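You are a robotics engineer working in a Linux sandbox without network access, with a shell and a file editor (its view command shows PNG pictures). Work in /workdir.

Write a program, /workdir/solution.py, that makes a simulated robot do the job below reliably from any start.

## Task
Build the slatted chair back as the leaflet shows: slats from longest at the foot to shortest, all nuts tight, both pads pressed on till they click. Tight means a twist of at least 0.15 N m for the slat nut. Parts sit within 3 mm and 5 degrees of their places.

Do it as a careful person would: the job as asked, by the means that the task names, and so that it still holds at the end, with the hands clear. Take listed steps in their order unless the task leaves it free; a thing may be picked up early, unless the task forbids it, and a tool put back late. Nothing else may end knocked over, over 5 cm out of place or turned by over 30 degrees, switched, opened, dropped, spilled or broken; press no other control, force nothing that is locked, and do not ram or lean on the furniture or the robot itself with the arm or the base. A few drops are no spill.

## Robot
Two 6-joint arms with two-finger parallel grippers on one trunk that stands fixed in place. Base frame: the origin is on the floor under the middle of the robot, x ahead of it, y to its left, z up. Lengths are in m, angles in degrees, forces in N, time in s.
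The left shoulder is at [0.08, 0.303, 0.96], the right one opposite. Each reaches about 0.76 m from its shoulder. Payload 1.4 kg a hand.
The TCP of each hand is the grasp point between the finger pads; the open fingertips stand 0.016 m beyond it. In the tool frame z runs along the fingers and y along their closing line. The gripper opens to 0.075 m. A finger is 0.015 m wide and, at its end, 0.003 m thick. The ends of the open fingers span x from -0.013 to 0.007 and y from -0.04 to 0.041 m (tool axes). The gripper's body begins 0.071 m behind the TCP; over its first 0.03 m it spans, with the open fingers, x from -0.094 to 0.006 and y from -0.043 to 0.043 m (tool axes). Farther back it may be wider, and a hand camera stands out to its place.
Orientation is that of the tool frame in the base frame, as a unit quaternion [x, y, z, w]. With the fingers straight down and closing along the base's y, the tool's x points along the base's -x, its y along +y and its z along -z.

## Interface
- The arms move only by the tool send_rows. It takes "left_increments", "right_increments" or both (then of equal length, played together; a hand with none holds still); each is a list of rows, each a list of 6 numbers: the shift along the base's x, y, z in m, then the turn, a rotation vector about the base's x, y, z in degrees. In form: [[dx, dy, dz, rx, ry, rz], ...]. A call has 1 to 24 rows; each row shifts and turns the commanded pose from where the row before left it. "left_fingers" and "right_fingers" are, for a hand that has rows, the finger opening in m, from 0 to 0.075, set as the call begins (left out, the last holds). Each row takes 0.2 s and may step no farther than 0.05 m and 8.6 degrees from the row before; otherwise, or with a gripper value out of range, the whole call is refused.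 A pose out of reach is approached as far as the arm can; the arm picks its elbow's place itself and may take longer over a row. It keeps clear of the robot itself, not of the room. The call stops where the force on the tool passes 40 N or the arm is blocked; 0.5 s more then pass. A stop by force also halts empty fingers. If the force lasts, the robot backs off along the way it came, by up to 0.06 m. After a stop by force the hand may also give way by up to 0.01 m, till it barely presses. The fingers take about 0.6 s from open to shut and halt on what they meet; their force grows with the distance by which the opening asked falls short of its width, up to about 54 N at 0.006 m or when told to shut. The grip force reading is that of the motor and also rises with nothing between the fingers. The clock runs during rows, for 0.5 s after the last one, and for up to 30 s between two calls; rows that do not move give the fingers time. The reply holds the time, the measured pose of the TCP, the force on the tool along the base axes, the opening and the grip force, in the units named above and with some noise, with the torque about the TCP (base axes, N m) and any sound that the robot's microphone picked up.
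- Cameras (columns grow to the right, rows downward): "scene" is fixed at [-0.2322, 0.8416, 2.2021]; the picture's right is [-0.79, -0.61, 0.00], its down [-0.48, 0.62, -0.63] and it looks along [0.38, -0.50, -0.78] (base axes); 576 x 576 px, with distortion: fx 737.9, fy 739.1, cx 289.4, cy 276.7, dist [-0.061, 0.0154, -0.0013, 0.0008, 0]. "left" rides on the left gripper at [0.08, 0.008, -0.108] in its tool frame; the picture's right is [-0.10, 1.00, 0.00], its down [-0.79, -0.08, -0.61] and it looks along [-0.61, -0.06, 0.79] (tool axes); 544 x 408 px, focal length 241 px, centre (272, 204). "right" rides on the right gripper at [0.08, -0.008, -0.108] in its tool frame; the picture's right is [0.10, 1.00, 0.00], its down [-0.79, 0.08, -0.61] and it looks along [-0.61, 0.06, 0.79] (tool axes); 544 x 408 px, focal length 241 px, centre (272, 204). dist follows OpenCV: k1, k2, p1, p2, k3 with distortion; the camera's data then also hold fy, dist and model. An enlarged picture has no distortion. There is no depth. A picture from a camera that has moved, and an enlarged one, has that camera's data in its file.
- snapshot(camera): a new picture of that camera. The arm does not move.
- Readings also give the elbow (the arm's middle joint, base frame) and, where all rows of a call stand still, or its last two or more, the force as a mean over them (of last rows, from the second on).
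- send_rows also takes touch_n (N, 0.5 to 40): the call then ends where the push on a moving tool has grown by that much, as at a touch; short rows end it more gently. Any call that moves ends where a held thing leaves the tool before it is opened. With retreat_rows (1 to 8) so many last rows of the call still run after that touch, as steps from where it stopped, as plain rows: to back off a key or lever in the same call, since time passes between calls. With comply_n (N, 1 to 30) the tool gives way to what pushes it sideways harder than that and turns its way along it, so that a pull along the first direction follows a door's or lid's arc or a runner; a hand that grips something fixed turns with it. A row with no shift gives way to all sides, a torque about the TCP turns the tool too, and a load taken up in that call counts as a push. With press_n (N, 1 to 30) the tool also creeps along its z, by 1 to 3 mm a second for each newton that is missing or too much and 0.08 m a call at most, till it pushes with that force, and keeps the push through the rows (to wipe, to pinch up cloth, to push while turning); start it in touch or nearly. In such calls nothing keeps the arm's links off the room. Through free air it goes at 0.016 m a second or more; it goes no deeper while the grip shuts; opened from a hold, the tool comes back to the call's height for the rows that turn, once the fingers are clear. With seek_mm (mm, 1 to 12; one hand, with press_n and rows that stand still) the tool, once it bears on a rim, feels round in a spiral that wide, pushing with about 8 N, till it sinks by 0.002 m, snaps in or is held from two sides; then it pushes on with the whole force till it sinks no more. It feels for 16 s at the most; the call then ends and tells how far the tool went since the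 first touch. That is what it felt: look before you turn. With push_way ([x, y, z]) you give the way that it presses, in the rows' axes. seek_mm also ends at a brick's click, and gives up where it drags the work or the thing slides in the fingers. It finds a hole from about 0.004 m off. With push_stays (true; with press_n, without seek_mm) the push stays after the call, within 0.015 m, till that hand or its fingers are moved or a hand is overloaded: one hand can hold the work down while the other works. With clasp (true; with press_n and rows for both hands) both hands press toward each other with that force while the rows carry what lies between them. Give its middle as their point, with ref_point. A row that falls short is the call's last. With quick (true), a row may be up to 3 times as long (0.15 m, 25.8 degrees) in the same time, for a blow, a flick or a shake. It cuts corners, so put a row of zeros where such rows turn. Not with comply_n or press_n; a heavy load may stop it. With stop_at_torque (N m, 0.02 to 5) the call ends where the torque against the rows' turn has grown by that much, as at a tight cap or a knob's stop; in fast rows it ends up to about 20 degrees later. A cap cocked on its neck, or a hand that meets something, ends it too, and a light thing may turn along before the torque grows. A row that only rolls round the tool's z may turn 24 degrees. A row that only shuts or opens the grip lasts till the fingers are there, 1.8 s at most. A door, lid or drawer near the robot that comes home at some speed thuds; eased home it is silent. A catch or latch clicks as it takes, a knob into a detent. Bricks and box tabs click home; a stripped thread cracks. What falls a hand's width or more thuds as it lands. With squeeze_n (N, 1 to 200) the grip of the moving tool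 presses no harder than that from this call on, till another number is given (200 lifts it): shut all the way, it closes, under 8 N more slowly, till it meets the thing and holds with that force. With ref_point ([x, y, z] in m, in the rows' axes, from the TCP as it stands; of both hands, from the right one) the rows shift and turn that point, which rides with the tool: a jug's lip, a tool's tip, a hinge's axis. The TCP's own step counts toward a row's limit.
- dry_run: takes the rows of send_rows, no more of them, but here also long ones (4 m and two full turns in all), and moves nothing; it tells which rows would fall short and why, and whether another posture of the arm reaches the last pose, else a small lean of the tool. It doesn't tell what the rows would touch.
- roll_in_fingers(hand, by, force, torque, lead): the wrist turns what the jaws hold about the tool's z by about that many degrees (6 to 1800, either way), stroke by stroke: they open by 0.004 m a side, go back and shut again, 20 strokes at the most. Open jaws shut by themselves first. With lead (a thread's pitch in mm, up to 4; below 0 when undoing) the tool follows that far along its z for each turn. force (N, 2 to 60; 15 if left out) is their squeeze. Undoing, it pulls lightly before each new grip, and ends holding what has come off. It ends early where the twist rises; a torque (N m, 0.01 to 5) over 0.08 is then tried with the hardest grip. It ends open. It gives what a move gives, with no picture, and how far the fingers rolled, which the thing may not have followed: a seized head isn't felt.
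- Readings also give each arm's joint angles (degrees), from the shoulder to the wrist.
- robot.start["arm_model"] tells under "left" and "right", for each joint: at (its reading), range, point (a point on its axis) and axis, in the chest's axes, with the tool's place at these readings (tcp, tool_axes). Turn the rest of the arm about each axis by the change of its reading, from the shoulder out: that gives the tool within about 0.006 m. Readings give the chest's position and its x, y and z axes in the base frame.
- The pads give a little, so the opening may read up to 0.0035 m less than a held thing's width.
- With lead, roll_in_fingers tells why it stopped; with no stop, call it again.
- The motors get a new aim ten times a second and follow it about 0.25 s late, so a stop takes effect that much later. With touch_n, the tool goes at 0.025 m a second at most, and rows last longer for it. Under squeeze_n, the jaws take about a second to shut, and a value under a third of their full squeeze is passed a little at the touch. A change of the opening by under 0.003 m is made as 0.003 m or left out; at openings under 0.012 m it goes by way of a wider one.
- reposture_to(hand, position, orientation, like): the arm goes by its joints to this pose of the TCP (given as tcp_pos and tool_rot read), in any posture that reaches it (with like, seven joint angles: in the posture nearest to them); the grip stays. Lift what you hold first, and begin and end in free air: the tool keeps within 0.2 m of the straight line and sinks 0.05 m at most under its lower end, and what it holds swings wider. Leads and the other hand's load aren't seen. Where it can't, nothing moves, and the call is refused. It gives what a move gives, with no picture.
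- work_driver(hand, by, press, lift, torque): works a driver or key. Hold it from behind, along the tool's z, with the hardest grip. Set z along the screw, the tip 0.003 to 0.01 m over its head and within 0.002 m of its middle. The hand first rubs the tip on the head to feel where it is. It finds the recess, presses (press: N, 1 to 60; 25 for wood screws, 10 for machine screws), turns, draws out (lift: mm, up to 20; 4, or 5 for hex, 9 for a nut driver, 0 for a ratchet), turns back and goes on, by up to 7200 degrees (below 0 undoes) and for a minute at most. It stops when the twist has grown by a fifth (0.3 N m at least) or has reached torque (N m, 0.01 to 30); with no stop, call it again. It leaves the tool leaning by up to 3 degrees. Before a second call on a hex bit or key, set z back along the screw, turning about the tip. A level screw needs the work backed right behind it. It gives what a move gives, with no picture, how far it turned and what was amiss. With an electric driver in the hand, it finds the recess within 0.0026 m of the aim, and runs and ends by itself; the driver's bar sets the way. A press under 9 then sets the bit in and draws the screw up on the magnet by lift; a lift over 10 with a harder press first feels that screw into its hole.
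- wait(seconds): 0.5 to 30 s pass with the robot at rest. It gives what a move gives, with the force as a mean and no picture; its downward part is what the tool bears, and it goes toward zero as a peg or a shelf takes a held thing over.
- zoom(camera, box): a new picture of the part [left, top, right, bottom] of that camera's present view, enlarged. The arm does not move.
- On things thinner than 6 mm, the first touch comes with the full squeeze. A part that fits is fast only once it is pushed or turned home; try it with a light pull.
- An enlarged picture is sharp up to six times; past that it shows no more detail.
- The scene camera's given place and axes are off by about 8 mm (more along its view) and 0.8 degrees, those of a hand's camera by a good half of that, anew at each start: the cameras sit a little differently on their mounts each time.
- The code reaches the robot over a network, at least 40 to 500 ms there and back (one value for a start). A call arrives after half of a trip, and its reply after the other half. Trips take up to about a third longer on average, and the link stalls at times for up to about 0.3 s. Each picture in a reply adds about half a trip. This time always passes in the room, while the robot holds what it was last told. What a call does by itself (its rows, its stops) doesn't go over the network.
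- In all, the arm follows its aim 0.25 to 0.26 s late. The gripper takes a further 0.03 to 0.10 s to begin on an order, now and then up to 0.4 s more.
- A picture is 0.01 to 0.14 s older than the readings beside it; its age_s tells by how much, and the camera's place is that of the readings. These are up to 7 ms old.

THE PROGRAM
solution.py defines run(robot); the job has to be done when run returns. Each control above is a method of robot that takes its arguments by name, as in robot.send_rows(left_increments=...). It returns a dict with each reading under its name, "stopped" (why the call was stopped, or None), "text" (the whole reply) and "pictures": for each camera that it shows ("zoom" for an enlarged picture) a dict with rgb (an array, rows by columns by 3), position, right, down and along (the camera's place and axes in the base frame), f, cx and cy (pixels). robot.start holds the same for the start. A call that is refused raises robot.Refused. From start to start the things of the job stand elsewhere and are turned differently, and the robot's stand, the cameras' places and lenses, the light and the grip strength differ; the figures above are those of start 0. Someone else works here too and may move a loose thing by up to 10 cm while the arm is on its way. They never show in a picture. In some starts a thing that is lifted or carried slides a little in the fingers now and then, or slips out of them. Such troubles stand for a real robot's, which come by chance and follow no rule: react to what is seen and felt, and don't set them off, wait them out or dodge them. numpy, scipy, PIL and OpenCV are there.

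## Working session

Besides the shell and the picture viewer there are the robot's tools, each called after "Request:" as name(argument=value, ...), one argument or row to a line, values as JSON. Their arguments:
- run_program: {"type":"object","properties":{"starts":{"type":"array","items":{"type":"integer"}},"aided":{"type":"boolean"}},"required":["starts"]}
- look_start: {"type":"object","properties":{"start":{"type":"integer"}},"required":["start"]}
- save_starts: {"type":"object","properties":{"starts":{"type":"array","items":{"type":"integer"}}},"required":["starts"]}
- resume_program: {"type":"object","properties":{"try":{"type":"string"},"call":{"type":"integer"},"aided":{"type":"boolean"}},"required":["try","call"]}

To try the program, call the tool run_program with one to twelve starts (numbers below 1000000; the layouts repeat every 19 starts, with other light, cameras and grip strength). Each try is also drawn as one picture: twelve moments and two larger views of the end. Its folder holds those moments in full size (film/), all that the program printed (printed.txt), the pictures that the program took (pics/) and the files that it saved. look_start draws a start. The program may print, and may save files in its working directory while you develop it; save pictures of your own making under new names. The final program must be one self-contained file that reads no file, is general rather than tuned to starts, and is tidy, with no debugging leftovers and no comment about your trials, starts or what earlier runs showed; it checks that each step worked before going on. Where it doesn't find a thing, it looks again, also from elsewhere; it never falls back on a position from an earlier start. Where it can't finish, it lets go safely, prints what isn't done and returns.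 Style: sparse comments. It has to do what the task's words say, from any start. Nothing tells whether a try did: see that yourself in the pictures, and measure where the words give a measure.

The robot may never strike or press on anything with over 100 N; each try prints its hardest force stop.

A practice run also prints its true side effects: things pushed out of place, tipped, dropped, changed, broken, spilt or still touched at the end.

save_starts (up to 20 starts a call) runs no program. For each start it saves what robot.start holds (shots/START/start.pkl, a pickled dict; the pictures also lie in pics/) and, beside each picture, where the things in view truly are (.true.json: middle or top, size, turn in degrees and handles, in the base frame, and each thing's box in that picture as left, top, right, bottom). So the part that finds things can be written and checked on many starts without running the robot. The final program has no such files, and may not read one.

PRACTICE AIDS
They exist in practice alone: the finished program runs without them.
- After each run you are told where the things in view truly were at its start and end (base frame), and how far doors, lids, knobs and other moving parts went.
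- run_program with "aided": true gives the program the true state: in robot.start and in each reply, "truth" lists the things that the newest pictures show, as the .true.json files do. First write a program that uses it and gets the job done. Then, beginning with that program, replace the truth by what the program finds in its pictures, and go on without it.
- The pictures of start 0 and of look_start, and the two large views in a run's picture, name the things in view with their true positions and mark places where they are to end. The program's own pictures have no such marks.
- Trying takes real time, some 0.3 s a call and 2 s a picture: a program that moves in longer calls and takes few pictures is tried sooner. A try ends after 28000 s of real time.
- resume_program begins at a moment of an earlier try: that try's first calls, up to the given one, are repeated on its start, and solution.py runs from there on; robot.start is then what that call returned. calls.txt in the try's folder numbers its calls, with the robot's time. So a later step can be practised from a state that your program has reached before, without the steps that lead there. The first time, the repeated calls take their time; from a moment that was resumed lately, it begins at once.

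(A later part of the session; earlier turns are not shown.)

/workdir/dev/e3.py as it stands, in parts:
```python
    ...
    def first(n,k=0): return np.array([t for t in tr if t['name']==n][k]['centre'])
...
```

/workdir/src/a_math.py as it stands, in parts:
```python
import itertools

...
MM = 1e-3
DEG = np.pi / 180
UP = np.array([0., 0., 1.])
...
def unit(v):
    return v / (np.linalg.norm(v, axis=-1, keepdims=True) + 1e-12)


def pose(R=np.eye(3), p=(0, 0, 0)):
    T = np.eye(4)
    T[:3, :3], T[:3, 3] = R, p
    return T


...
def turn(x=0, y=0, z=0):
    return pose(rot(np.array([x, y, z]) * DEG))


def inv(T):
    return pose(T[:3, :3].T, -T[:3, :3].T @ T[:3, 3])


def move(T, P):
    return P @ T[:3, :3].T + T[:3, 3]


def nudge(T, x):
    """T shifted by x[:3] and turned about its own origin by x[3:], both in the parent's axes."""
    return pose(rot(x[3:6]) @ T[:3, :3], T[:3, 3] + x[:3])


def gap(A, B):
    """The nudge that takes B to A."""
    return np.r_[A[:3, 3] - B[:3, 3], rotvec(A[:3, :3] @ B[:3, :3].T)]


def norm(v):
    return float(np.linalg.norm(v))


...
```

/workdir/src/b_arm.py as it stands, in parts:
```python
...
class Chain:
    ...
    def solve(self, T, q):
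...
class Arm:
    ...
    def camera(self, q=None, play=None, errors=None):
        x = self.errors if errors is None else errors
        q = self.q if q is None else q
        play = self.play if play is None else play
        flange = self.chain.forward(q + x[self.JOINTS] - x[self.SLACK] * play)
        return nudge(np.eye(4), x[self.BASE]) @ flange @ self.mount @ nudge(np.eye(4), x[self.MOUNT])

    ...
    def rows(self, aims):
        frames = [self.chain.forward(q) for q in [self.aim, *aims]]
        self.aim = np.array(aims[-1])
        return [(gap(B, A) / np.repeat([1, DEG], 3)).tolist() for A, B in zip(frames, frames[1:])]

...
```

View /workdir/tmp/a.png

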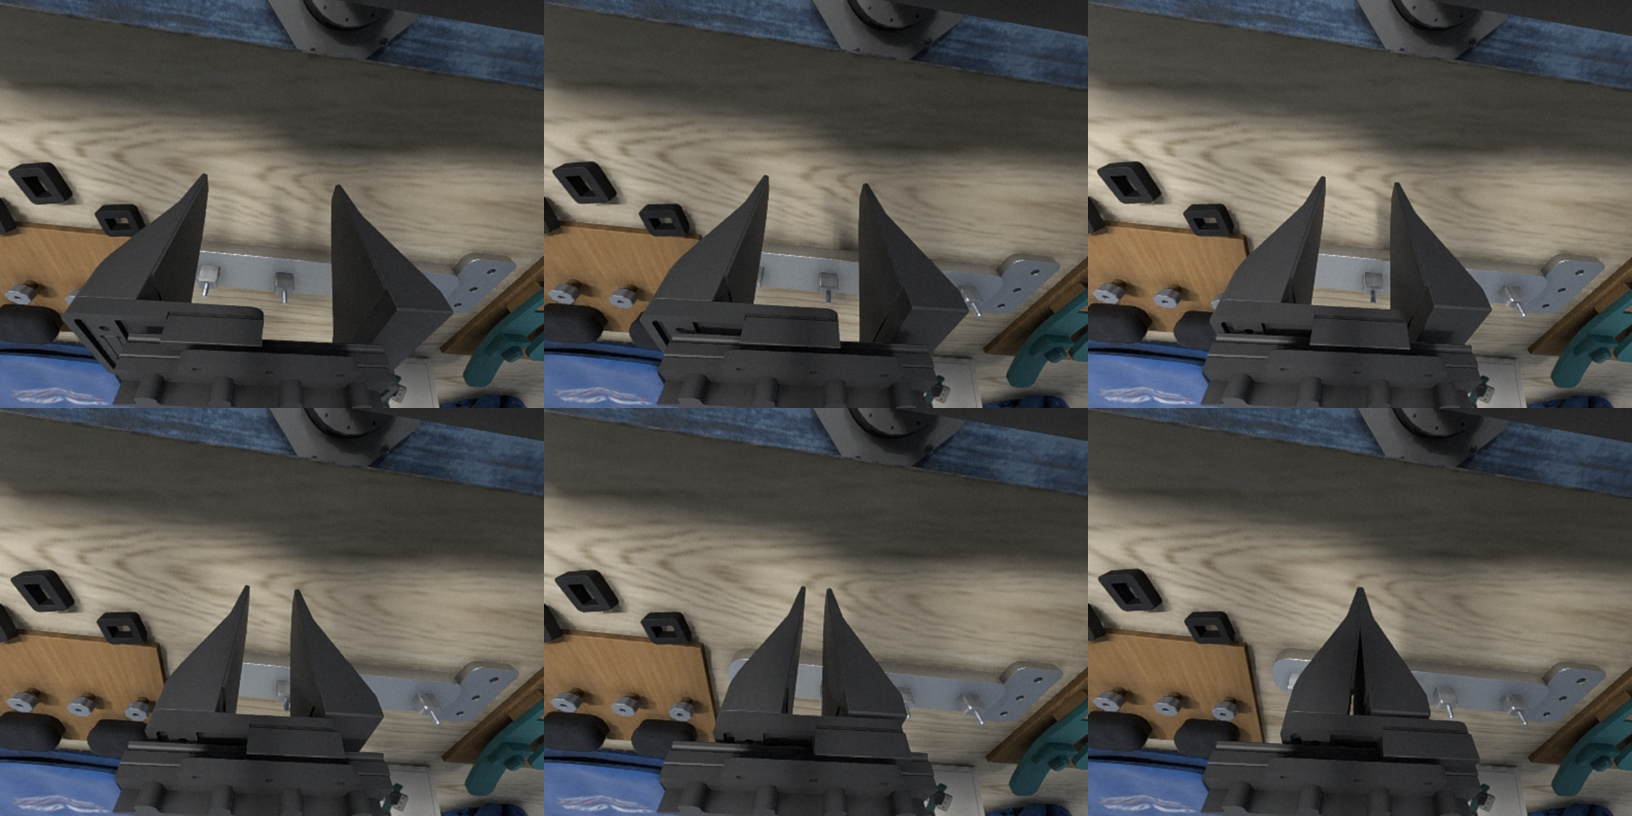

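```bash
cd /workdir; df -h . | tail -1; cat > src/b_shapes.py <<'EOF'
def ring(w, h, r, z, at=(0, 0), n=5):
    """A rounded rectangle, anticlockwise."""
    a = (np.arange(4)[:, None] + np.linspace(0, 1, n)).ravel() * np.pi / 2
    corners = np.repeat([[1, 1], [-1, 1], [-1, -1], [1, -1]], n, 0) * [w / 2 - r, h / 2 - r]
    return np.c_[corners + r * np.c_[np.cos(a), np.sin(a)] + at, np.full(4 * n, z)]


def circle(r, z, at=(0, 0), n=20, lobes=0):
    a = np.arange(n) * 2 * np.pi / n
    r = r - lobes * np.cos(8 * a)
    return np.c_[r * np.cos(a) + at[0], r * np.sin(a) + at[1], np.full(n, z)]


class Shape:
    """The edges of a thing and the convex solids that hide them; built in mm, kept in m."""
    NONE, OUTLINE, CREASE, CORNER = range(4)

    def __init__(self, step):
        self.step, self.rows, self.solids, self.holes = step, [], [], []

    def edge(self, a, b, n1, n2, kind, through=-1, step=None):
        n = max(1, int(norm(b - a) / (step or self.step) + .3))
        for t in (np.arange(n) + .5) / n:
            self.rows.append(np.r_[(a + t * (b - a)) * MM, unit(b - a), n1, n2, kind, through])

    def loft(self, rings, kinds, sides=True, step=None, solid=True):
        R = np.array(rings, float)
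        E = np.roll(R, -1, 1) - R
        N = unit(np.cross(E[:-1] + E[1:], R[1:] - R[:-1]))
        for i, kind in enumerate(kinds):
            for j in range(R.shape[1] if kind else 0):
                below = N[i - 1, j] if i else UP if kind == self.CORNER else -UP
                self.edge(R[i, j], R[i, j] + E[i, j], N[i, j] if i < len(N) else UP, below, kind, step=step)
        for i, j in np.ndindex(N.shape[:2] if sides else 0):
            if norm(R[i + 1, j] - R[i, j]) > 3:
                self.edge(R[i, j], R[i + 1, j], N[i, j], N[i, j - 1], self.OUTLINE)
        if solid:
            self.solid(R.reshape(-1, 3))

    def solid(self, points):
        self.solids.append((np.unique(ConvexHull(points * MM).equations.round(6), axis=0), points * MM))

    def hole(self, top, bottom=None):
        N = unit(np.cross(UP, np.roll(top, -1, 0) - top))
        for j in range(len(top)):
            self.edge(top[j - 1], top[j], UP, N[j - 1], self.CREASE, -2)
            if bottom is not None:
                self.edge(bottom[j - 1], bottom[j], N[j - 1], -UP, self.OUTLINE, len(self.holes))
        self.holes.append((top * MM, N))

    def finish(self, inside=(), outside=()):
        """inside and outside are points that have, and have not, the thing's colour."""
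        A = np.array(self.rows)
        self.P, self.D, self.N1, self.N2 = A[:, :3], A[:, 3:6], A[:, 6:9], A[:, 9:12]
        self.kind, self.through = A[:, 12], A[:, 13]
        self.inside, self.outside = np.array(inside) * MM, np.array(outside) * MM
        return self

    def hides(self, eye, P, grow=-.3):
        hidden = np.zeros(len(P), bool)
        for planes, _ in self.solids:
            rate = (eye - P) @ planes[:, :3].T
            t = (grow * MM - P @ planes[:, :3].T - planes[:, 3]) / np.where(np.abs(rate) < 1e-9, 1e-9, rate)
            hidden |= np.where(rate < -1e-9, t, 0).max(1).clip(0) < np.where(rate >= -1e-9, t, 1).min(1).clip(None, 1)
        return hidden

    def visible(self, eye):
        ray = unit(eye - self.P)
        a, b = (ray * self.N1).sum(1), (ray * self.N2).sum(1)
        seen = np.where(self.kind == self.CORNER, np.minimum(a, b) > .05,
                        (a * b < 0) | ((self.kind == self.CREASE) & (np.minimum(a, b) > 0)))
        plain = np.where(seen & (self.through == -1))[0]
        seen[plain] = ~self.hides(eye, self.P[plain])
        for k, (top, N) in enumerate(self.holes):
            i = np.where(seen & (self.through == k))[0]
            mouth = self.P[i] + ray[i] * ((top[0, 2] - self.P[i, 2]) / ray[i, 2])[:, None]
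            seen[i] = ((mouth[:, None] - top) * N).sum(2).min(1) > .5 * MM
        return seen


POSTS = -88.5 + 80 * np.arange(4)
BAR_TOP, POST_TOP, STUD_TOP, FOOT_TOP = 16, 35.2, 49.3, 10
BUFFER_HEIGHT, SLAT_HEIGHT, KEY_FOOT, KEY_TOP, KEY_AT = 12, 6.6, 18.3, 28, 75


def spine_shape():
    s = Shape(2)
    s.loft([ring(309.8, 56.3, 20, z, (26.6, 0), 7) for z in (0, BAR_TOP)], [s.NONE, s.CREASE], False, 4)
    s.loft([ring(56, 100.3, 10, z, (-153.5, 0)) for z in (0, FOOT_TOP)], [s.NONE, s.CREASE], False, 4)
    for y in (-33, 0, 33):
        s.hole(circle(4.35, FOOT_TOP, (-158.5, y), 10))
    for x in POSTS:
        s.loft([ring(19.8, 13.8, 2, BAR_TOP, (x, 0), 3), ring(19.8, 13.8, 2, POST_TOP - 1, (x, 0), 3),
                ring(17.8, 11.8, 1, POST_TOP, (x, 0), 3)], [s.CORNER, s.CREASE, s.CREASE])
        s.loft([circle(r, z, (x, 0), 12) for r, z in ((2.73, POST_TOP), (2.73, STUD_TOP - 1), (1.83, STUD_TOP))],
               [s.NONE, s.OUTLINE, s.CREASE])
    between = [(x, y) for x in POSTS[:3] + 40 for y in (-1, 1)]
    return s.finish([(x, 15 * y, BAR_TOP) for x, y in between] + [(x, y, FOOT_TOP) for x in (-172, -142) for y in (-40, 40)],
                    [(x, 42 * y, BAR_TOP) for x, y in between] + [(x, y, FOOT_TOP) for x in (172, 142) for y in (-42, 42)])


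def buffer_shape():
    s = Shape(1.5)
    s.loft([ring(36.1, 32.1, 4.75, z) for z in (0, 11.6)], [s.OUTLINE, s.CREASE])
    s.hole(ring(21.7, 15.5, 1, 11.6, n=2), ring(21.5, 15.4, 1, 0, n=2))
    return s.finish(ring(29, 24, 6, 12, n=3), ring(54, 50, 16, 6, n=3))


def nut_shape():
    s = Shape(1.5)
    s.loft([circle(r, z, n=48, lobes=.64) for r, z in ((12.8, 4.7), (12.8, 13.44), (12.24, 14))],
           [s.OUTLINE, s.CREASE, s.CREASE], False, solid=False)
    s.solid(np.vstack([circle(12.2, z) for z in (4.7, 13.4)]))
    s.hole(circle(4, 14, n=14))
    s.hole(circle(3.5, 13.4, n=14))
    return s.finish(circle(8, 14, n=12), circle(22, 9, n=12))


def pad_shape():
    s = Shape(2.5)
    rings = [ring(70, 47.9, 15.2, 0), ring(74, 52.5, 17.3, 13.6)]
    for a in np.radians([0, 25, 50, 70, 90]):
        inset = 9.8 * (1 - np.cos(a))
        rings.append(ring(74 - 2 * inset, 52.5 - 2 * inset, 17.3 - .8 * inset, 18.5 + 10.5 * np.sin(a)))
    s.loft(rings, [s.OUTLINE, s.CREASE] + [s.OUTLINE] * 5)
    return s.finish(np.vstack([ring(58, 38, 14, 26, n=3), circle(5, 29, n=6)]), ring(100, 78, 30, 14, n=3))


def bow(x):
    """How far a slat has risen at x from its middle."""
    return 15.3 * (np.maximum(np.abs(x) - 31, 0) / 100) ** 2


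def slat_shape(length, keys):
    s, end = Shape(4), length / 2 - 12.8
    quarter = np.array([(x, 20) for x in np.linspace(0, end, 9)[:-1]]
                       + [(end + 12.8 * np.sin(a), 7.2 + 12.8 * np.cos(a)) for a in np.linspace(0, np.pi / 2, 5)])
    half = np.vstack([quarter, quarter[:0:-1] * [1, -1]])
    rim = np.vstack([half, -half])[::-1]
    rim = np.c_[rim, bow(rim[:, 0])]
    for a, b in zip(rim, np.roll(rim, -1, 0)):
        x = (a[0] + b[0]) / 2
        out, top = unit(np.cross(b - a, UP)), unit(np.array([bow(x - .5) - bow(x + .5), 0, 1]))
        s.edge(a + SLAT_HEIGHT * UP, b + SLAT_HEIGHT * UP, top, out, s.CREASE, -2)
        s.edge(a, b, out, -top, s.OUTLINE, -2)
    for low, high in itertools.pairwise(np.array([-1, -.55, -.2, .2, .55, 1]) * length / 2):
        s.solid(np.array([(x, y, bow(x) + z) for x in (low, high) for y in (-20, 20) for z in (0, SLAT_HEIGHT)]))
    s.step = 1.5
    s.hole(ring(15, 20.9, 1, SLAT_HEIGHT, n=2), ring(15, 20.9, 1, 0, n=2))
    for x in keys:
        s.loft([ring(39.2, 31.7, 2, z, (x, 0), 2) for z in (5, KEY_FOOT)], [s.NONE, s.CREASE], False)
        s.loft([ring(23.8, 10, 1.5, KEY_FOOT, (x, 0), 2), ring(23.8, 10, 1.5, KEY_TOP - 1.5, (x, 0), 2),
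                ring(20.8, 7, 1, KEY_TOP, (x, 0), 2)], [s.CORNER, s.CREASE, s.CREASE])
    on = lambda xs: [(way * x, y, bow(x) + SLAT_HEIGHT) for x in xs for way in (-1, 1) for y in (-6, 6)]
    return s.finish(on([20, 40, length / 2 - 9]), on([length / 2 + 10]))


def finger_pieces(width):
    """The convex pieces of both fingers in the tool frame, each as two rings."""
    sections = ((-45, -50, 11, 3, 17.9), (-14.4, -29.2, 8.1, 0, 6.9), (16, -6, 6.1, 0, 2.74))
    pieces = []
    for side in (-1, 1):
        rings = [np.array([(x, side * (width / 2 + y), z) for x, y in ((x0, y0), (x1, y0), (x1, y1), (x0, y1))])[::side]
                 for z, x0, x1, y0, y1 in sections]
        pieces += [rings[:2], rings[1:]]
    return pieces


def fingers_shape(width):
    s = Shape(1.5)
    for k, rings in enumerate(finger_pieces(width)):
        s.loft(rings, [s.NONE, s.OUTLINE if k % 2 else s.NONE])
    return s.finish()


EOF
cat > src/c_vision.py <<'EOF'
def ramp(x, a, b):
    return np.clip((x - a) / (b - a), 0, 1)


class View:
    """One picture, with the camera's true pose as far as it is known."""

    def __init__(self, picture, arm):
        self.rgb = np.asarray(picture['rgb']).astype(np.float32)
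        self.f, self.centre = picture['f'], np.array([picture['cx'], picture['cy']]) - .5
        self.size = np.array(self.rgb.shape[1::-1])
        self.smooth = cv2.GaussianBlur(np.sqrt(self.rgb + 4), (0, 0), .8)
        self.T, self.q, self.play = arm.camera(), arm.q, arm.play
        self.cover(arm.eye, arm.width, arm.eye_doubt)

    def cover(self, eye, width, margin):
        """Mask the gripper's body and, unless margin is None, its fingers."""
        self.mask = np.zeros(self.rgb.shape[:2], np.uint8)
        for rings in finger_pieces(width) if margin is not None else []:
            outline = cv2.convexHull(self.project(move(inv(eye), np.vstack(rings) * MM)).round().astype(np.int32))
            cv2.fillConvexPoly(self.mask, outline, 1)
            cv2.polylines(self.mask, [outline], True, 1, int(2 * margin * self.f / 130 + 3))
        self.mask[max(0, int(self.centre[1] + .33 * self.f)):] = 1

    def sort_colours(self, wood):
        """Rate each pixel against the table's colour; returns that colour as this picture shows it."""
        logs = np.log(cv2.GaussianBlur(self.rgb, (0, 0), .7) + 4)
        tint = np.dstack([logs[..., 2] - logs[..., 0], logs[..., 1] - logs[..., 0], logs[..., 1]])
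        bright = tint[(self.mask == 0) & (tint[..., 2] > np.percentile(tint[..., 2], 50))]
        for width in (.2, .1):
            like = bright[(np.abs(bright[:, :2] - wood[:2]) < width).all(1)]
            if len(like) > 3000:
                wood = np.median(like, 0)
        cool, green, light = np.moveaxis(tint - wood, 2, 0)
        self.colour = {
            'grey': ramp(cool, .1, .22) * ramp(green - .5 * cool, .2, .1) * ramp(cool, .75, .6) * ramp(light, -1.3, -1),
            'teal': ramp(green, .35, .55) * ramp(cool - green, .45, .3) * ramp(cool - green, -.15, -.03),
            'black': ramp(light, -.85, -1.35) * ramp(cool, -.3, -.1) * ramp(green, .5, .35),
            'board': ramp(cool, -.18, -.3),
            'table': ramp(np.abs(cool), .25, .15) * ramp(green, .2, .1) * ramp(light, -1.8, -1.4)}
        return wood

    def project(self, P):
        return self.f * P[..., :2] / np.maximum(P[..., 2:], 1e-3) + self.centre

    def free(self, uv, margin=3):
        inside = ((uv >= margin) & (uv < self.size - 1 - margin)).all(-1)
        ij = np.clip(uv, 0, self.size - 1).round().astype(int)
        return inside & (self.mask[ij[..., 1], ij[..., 0]] == 0)

    def sample(self, uv, image=None):
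        uv = uv.astype(np.float32)
        return cv2.remap(self.smooth if image is None else image, uv[..., 0], uv[..., 1], cv2.INTER_LINEAR,
                         borderMode=cv2.BORDER_REPLICATE)

    def probe(self, colour, P):
        """How much the world points P have this colour, and which of them are in sight."""
        uv = self.project(move(inv(self.T), P))
        return self.sample(uv.reshape(-1, uv.shape[-2], 2), self.colour[colour]).reshape(uv.shape[:-1]), self.free(uv, 1)

    @staticmethod
    def strength(step):
        grey = step.mean(-1)
        return np.sqrt(grey ** 2 + 3 * ((step - grey[..., None]) ** 2).sum(-1))

    def steps_across(self, uv, normal, reach, keep=4):
        """The strongest steps in colour along each normal: their offsets in pixels and their strengths."""
        line = uv[:, None] + np.arange(-reach - 1, reach + 2)[:, None] * normal[:, None]
        along = normal[:, None, ::-1] * [1, -1]
        colours = sum(self.sample(line + t * along) for t in (-1.5, 0, 1.5)) / 3
        g = self.strength(colours[:, 2:] - colours[:, :-2]) * self.free(line[:, 1:-1], 1)
        before, here, after = g[:, :-2], g[:, 1:-1], g[:, 2:]
        peak = np.where((here >= before) & (here > after) & (before > 0) & (after > 0), here, 0)
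        fine = np.clip(.5 * (before - after) / np.minimum(before - 2 * here + after, -1e-6), -.5, .5)
        k = np.argsort(-peak, 1)[:, :keep]
        return k + 1 - reach + np.take_along_axis(fine, k, 1), np.take_along_axis(peak, k, 1)

    def hidden(self, P, others, grow=1):
        hidden = np.zeros(len(P), bool)
        for shape, T in others:
            hidden[~hidden] = shape.hides(move(inv(T), self.T[:3, 3]), move(inv(T), P[~hidden]), grow)
        return hidden

    def edges(self, shape, T, others=()):
        """The edge points in sight of a shape at T: their indices, pixels, normals and pixels per mm."""
        C = inv(self.T) @ T
        i = np.where(shape.visible(inv(C)[:3, 3]))[0]
        P = move(C, shape.P[i])
        uv, scale = self.project(P), self.f * MM / np.maximum(P[:, 2], .02)
        along = self.project(P + shape.D[i] @ C[:3, :3].T * MM) - uv
        ok = self.free(uv) & (P[:, 2] > .02) & (np.linalg.norm(along, axis=1) > .2 * scale)
        ok[ok] = ~self.hidden(move(T, shape.P[i[ok]]), others)
        return i[ok], uv[ok], unit(along[ok])[:, ::-1] * [1, -1], scale[ok]


@dataclass
class Fit:
    T: np.ndarray
    information: np.ndarray
    score: float
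    count: int


def fit(views, shape, T, prior, others=(), reaches=(3, 2, 1)):
    """Lay a shape's edges onto the pictures, starting from the pose T, whose covariance is prior."""
    guess, weight = T, np.linalg.inv(prior)
    for reach in reaches:
        found = []
        for view in views:
            i, uv, normal, scale = view.edges(shape, T, others)
            if len(i) > 2:
                offset, g = view.steps_across(uv, normal, int(min(60, 3 + 1.3 * reach * scale.max())))
                g = g ** 2 / (g ** 2 + .25 ** 2) * np.sqrt(g / (g.max(1, keepdims=True) + 1e-6))
                found.append((view, i, normal, (uv * normal).sum(1)[:, None] + offset, g, scale))
        if not found:
            return Fit(guess, np.zeros((6, 6)), 0, 0)
        for width in reach * np.array([.6, .5, .4, .35, .3, .25]):
            H, b, hits = np.zeros((6, 6)), np.zeros(6), []
            for view, i, normal, target, g, scale in found:
                world = move(T, shape.P[i])
                P = move(inv(view.T), world)
                miss = target - (view.project(P) * normal).sum(1)[:, None]
                w = g * np.exp(-.5 * (miss / np.hypot(width * scale, .6)[:, None]) ** 2)
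                w /= w.sum(1, keepdims=True) + .15
                G = np.c_[normal, -(normal * P[:, :2]).sum(1) / P[:, 2]] * (view.f / P[:, 2:]) @ view.T[:3, :3].T
                J = np.c_[G, np.cross(world - T[:3, 3], G)]
                trust = .25 / (np.hypot(.15 * scale, .4) ** 2 + (.3 * width * scale) ** 2)
                H += (J.T * (trust * w.sum(1))) @ J
                b += J.T @ (trust * (w * miss).sum(1))
                hits.append(w.sum(1))
            T = nudge(T, np.linalg.solve(H + weight, b - weight @ gap(T, guess)))
    hits = np.concatenate(hits)
    return Fit(T, H, float(hits.mean()), len(hits))


def slide(view, shape, poses, reach, others=()):
    """Slide each pose across the picture by up to reach mm onto the edges there; best first."""
    found = []
    for T in poses:
        i, uv, normal, scale = view.edges(shape, T, others)
        if len(i) < 12:
            continue
        some = np.linspace(0, len(i) - 1, min(len(i), 160)).astype(int)
        scale = np.median(scale)
        pitch = max(1., .6 * scale, reach * scale / 16)
        span = int(reach * scale / pitch) + 1
        shifts = np.mgrid[-span:span + 1, -span:span + 1].reshape(2, -1).T * pitch
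        uv, step = uv[some] + shifts[:, None], max(1.2, .8 * pitch) * normal[some]
        g = view.strength(view.sample(uv + step) - view.sample(uv - step)) ** 2
        score = np.where(view.free(uv, 1), g / (g + .8 ** 2), .2).mean(1)
        found.append((score.max(), pose(p=view.T[:3, :2] @ shifts[np.argmax(score)] * MM / scale) @ T))
    return [T for _, T in sorted(found, key=lambda entry: -entry[0])]


def colour_match(view, kind, T, others=()):
    """How well the colours in and round a thing at T agree with it, from 0 to 1."""
    shares = []
    for points, wanted in ((kind.shape.inside, 1), (kind.shape.outside, 0)):
        P = move(T, points)
        value, seen = view.probe(kind.colour, P)
        seen &= ~view.hidden(P, others)
        shares.append(1 - np.abs(value[seen] - wanted).mean() if seen.sum() > 1 else .7)
    return min(shares[0], shares[1] + .15)


def patches(view, kind, table, most):
    """Poses on the table at which a patch of the right colour and outline lies."""
    cell = 2 if kind.size[0] < 100 else 3
    grid = np.mgrid[100:760:cell, -800:800:cell] * MM
    value, seen = view.probe(kind.colour, np.dstack([*grid, np.full(grid[0].shape, table + kind.middle * MM)]))
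    value, seen = value * seen, seen.astype(np.float32)
    half = int(norm(kind.size) / 2 + 14) // cell
    x, y = np.mgrid[-half:half + 1, -half:half + 1] * cell
    scores, yaws = [], np.arange(0, min(kind.period, 180), 45 if kind.size[0] < 40 else 15 if kind.size[0] < 100 else 4)
    for yaw in yaws * DEG:
        beyond = np.maximum(np.abs(x * np.cos(yaw) + y * np.sin(yaw)) - kind.size[0] / 2,
                            np.abs(y * np.cos(yaw) - x * np.sin(yaw)) - kind.size[1] / 2)
        means = []
        for zone in (beyond < -2, (beyond > 5) & (beyond < 13)):
            kernel = zone.astype(np.float32) / zone.sum()
            means.append(cv2.filter2D(value, -1, kernel) / np.maximum(cv2.filter2D(seen, -1, kernel), .7))
        scores.append(means[0] - means[1])
    best, which, poses = np.max(scores, 0), np.argmax(scores, 0), []
    while len(poses) < most and best.max() > .25:
        i, j = np.unravel_index(np.argmax(best), best.shape)
        poses.append(pose(p=[*grid[:, i, j], table + kind.rest * MM]) @ turn(z=yaws[which[i, j]]))
        apart = move(inv(poses[-1]), np.dstack([*grid, grid[0]]))[..., :2] / MM
        best[(np.abs(apart) < .75 * np.array(kind.size)).all(2)] = 0
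    return poses


EOF
sed -i 's/^import itertools$/import itertools\nfrom dataclasses import dataclass/' src/a_math.py; git init -q 2>/dev/null; mv src/b_arm.py src/d_arm.py
```

```text
/dev/vda        252G  2.2G   79G   3% /
```

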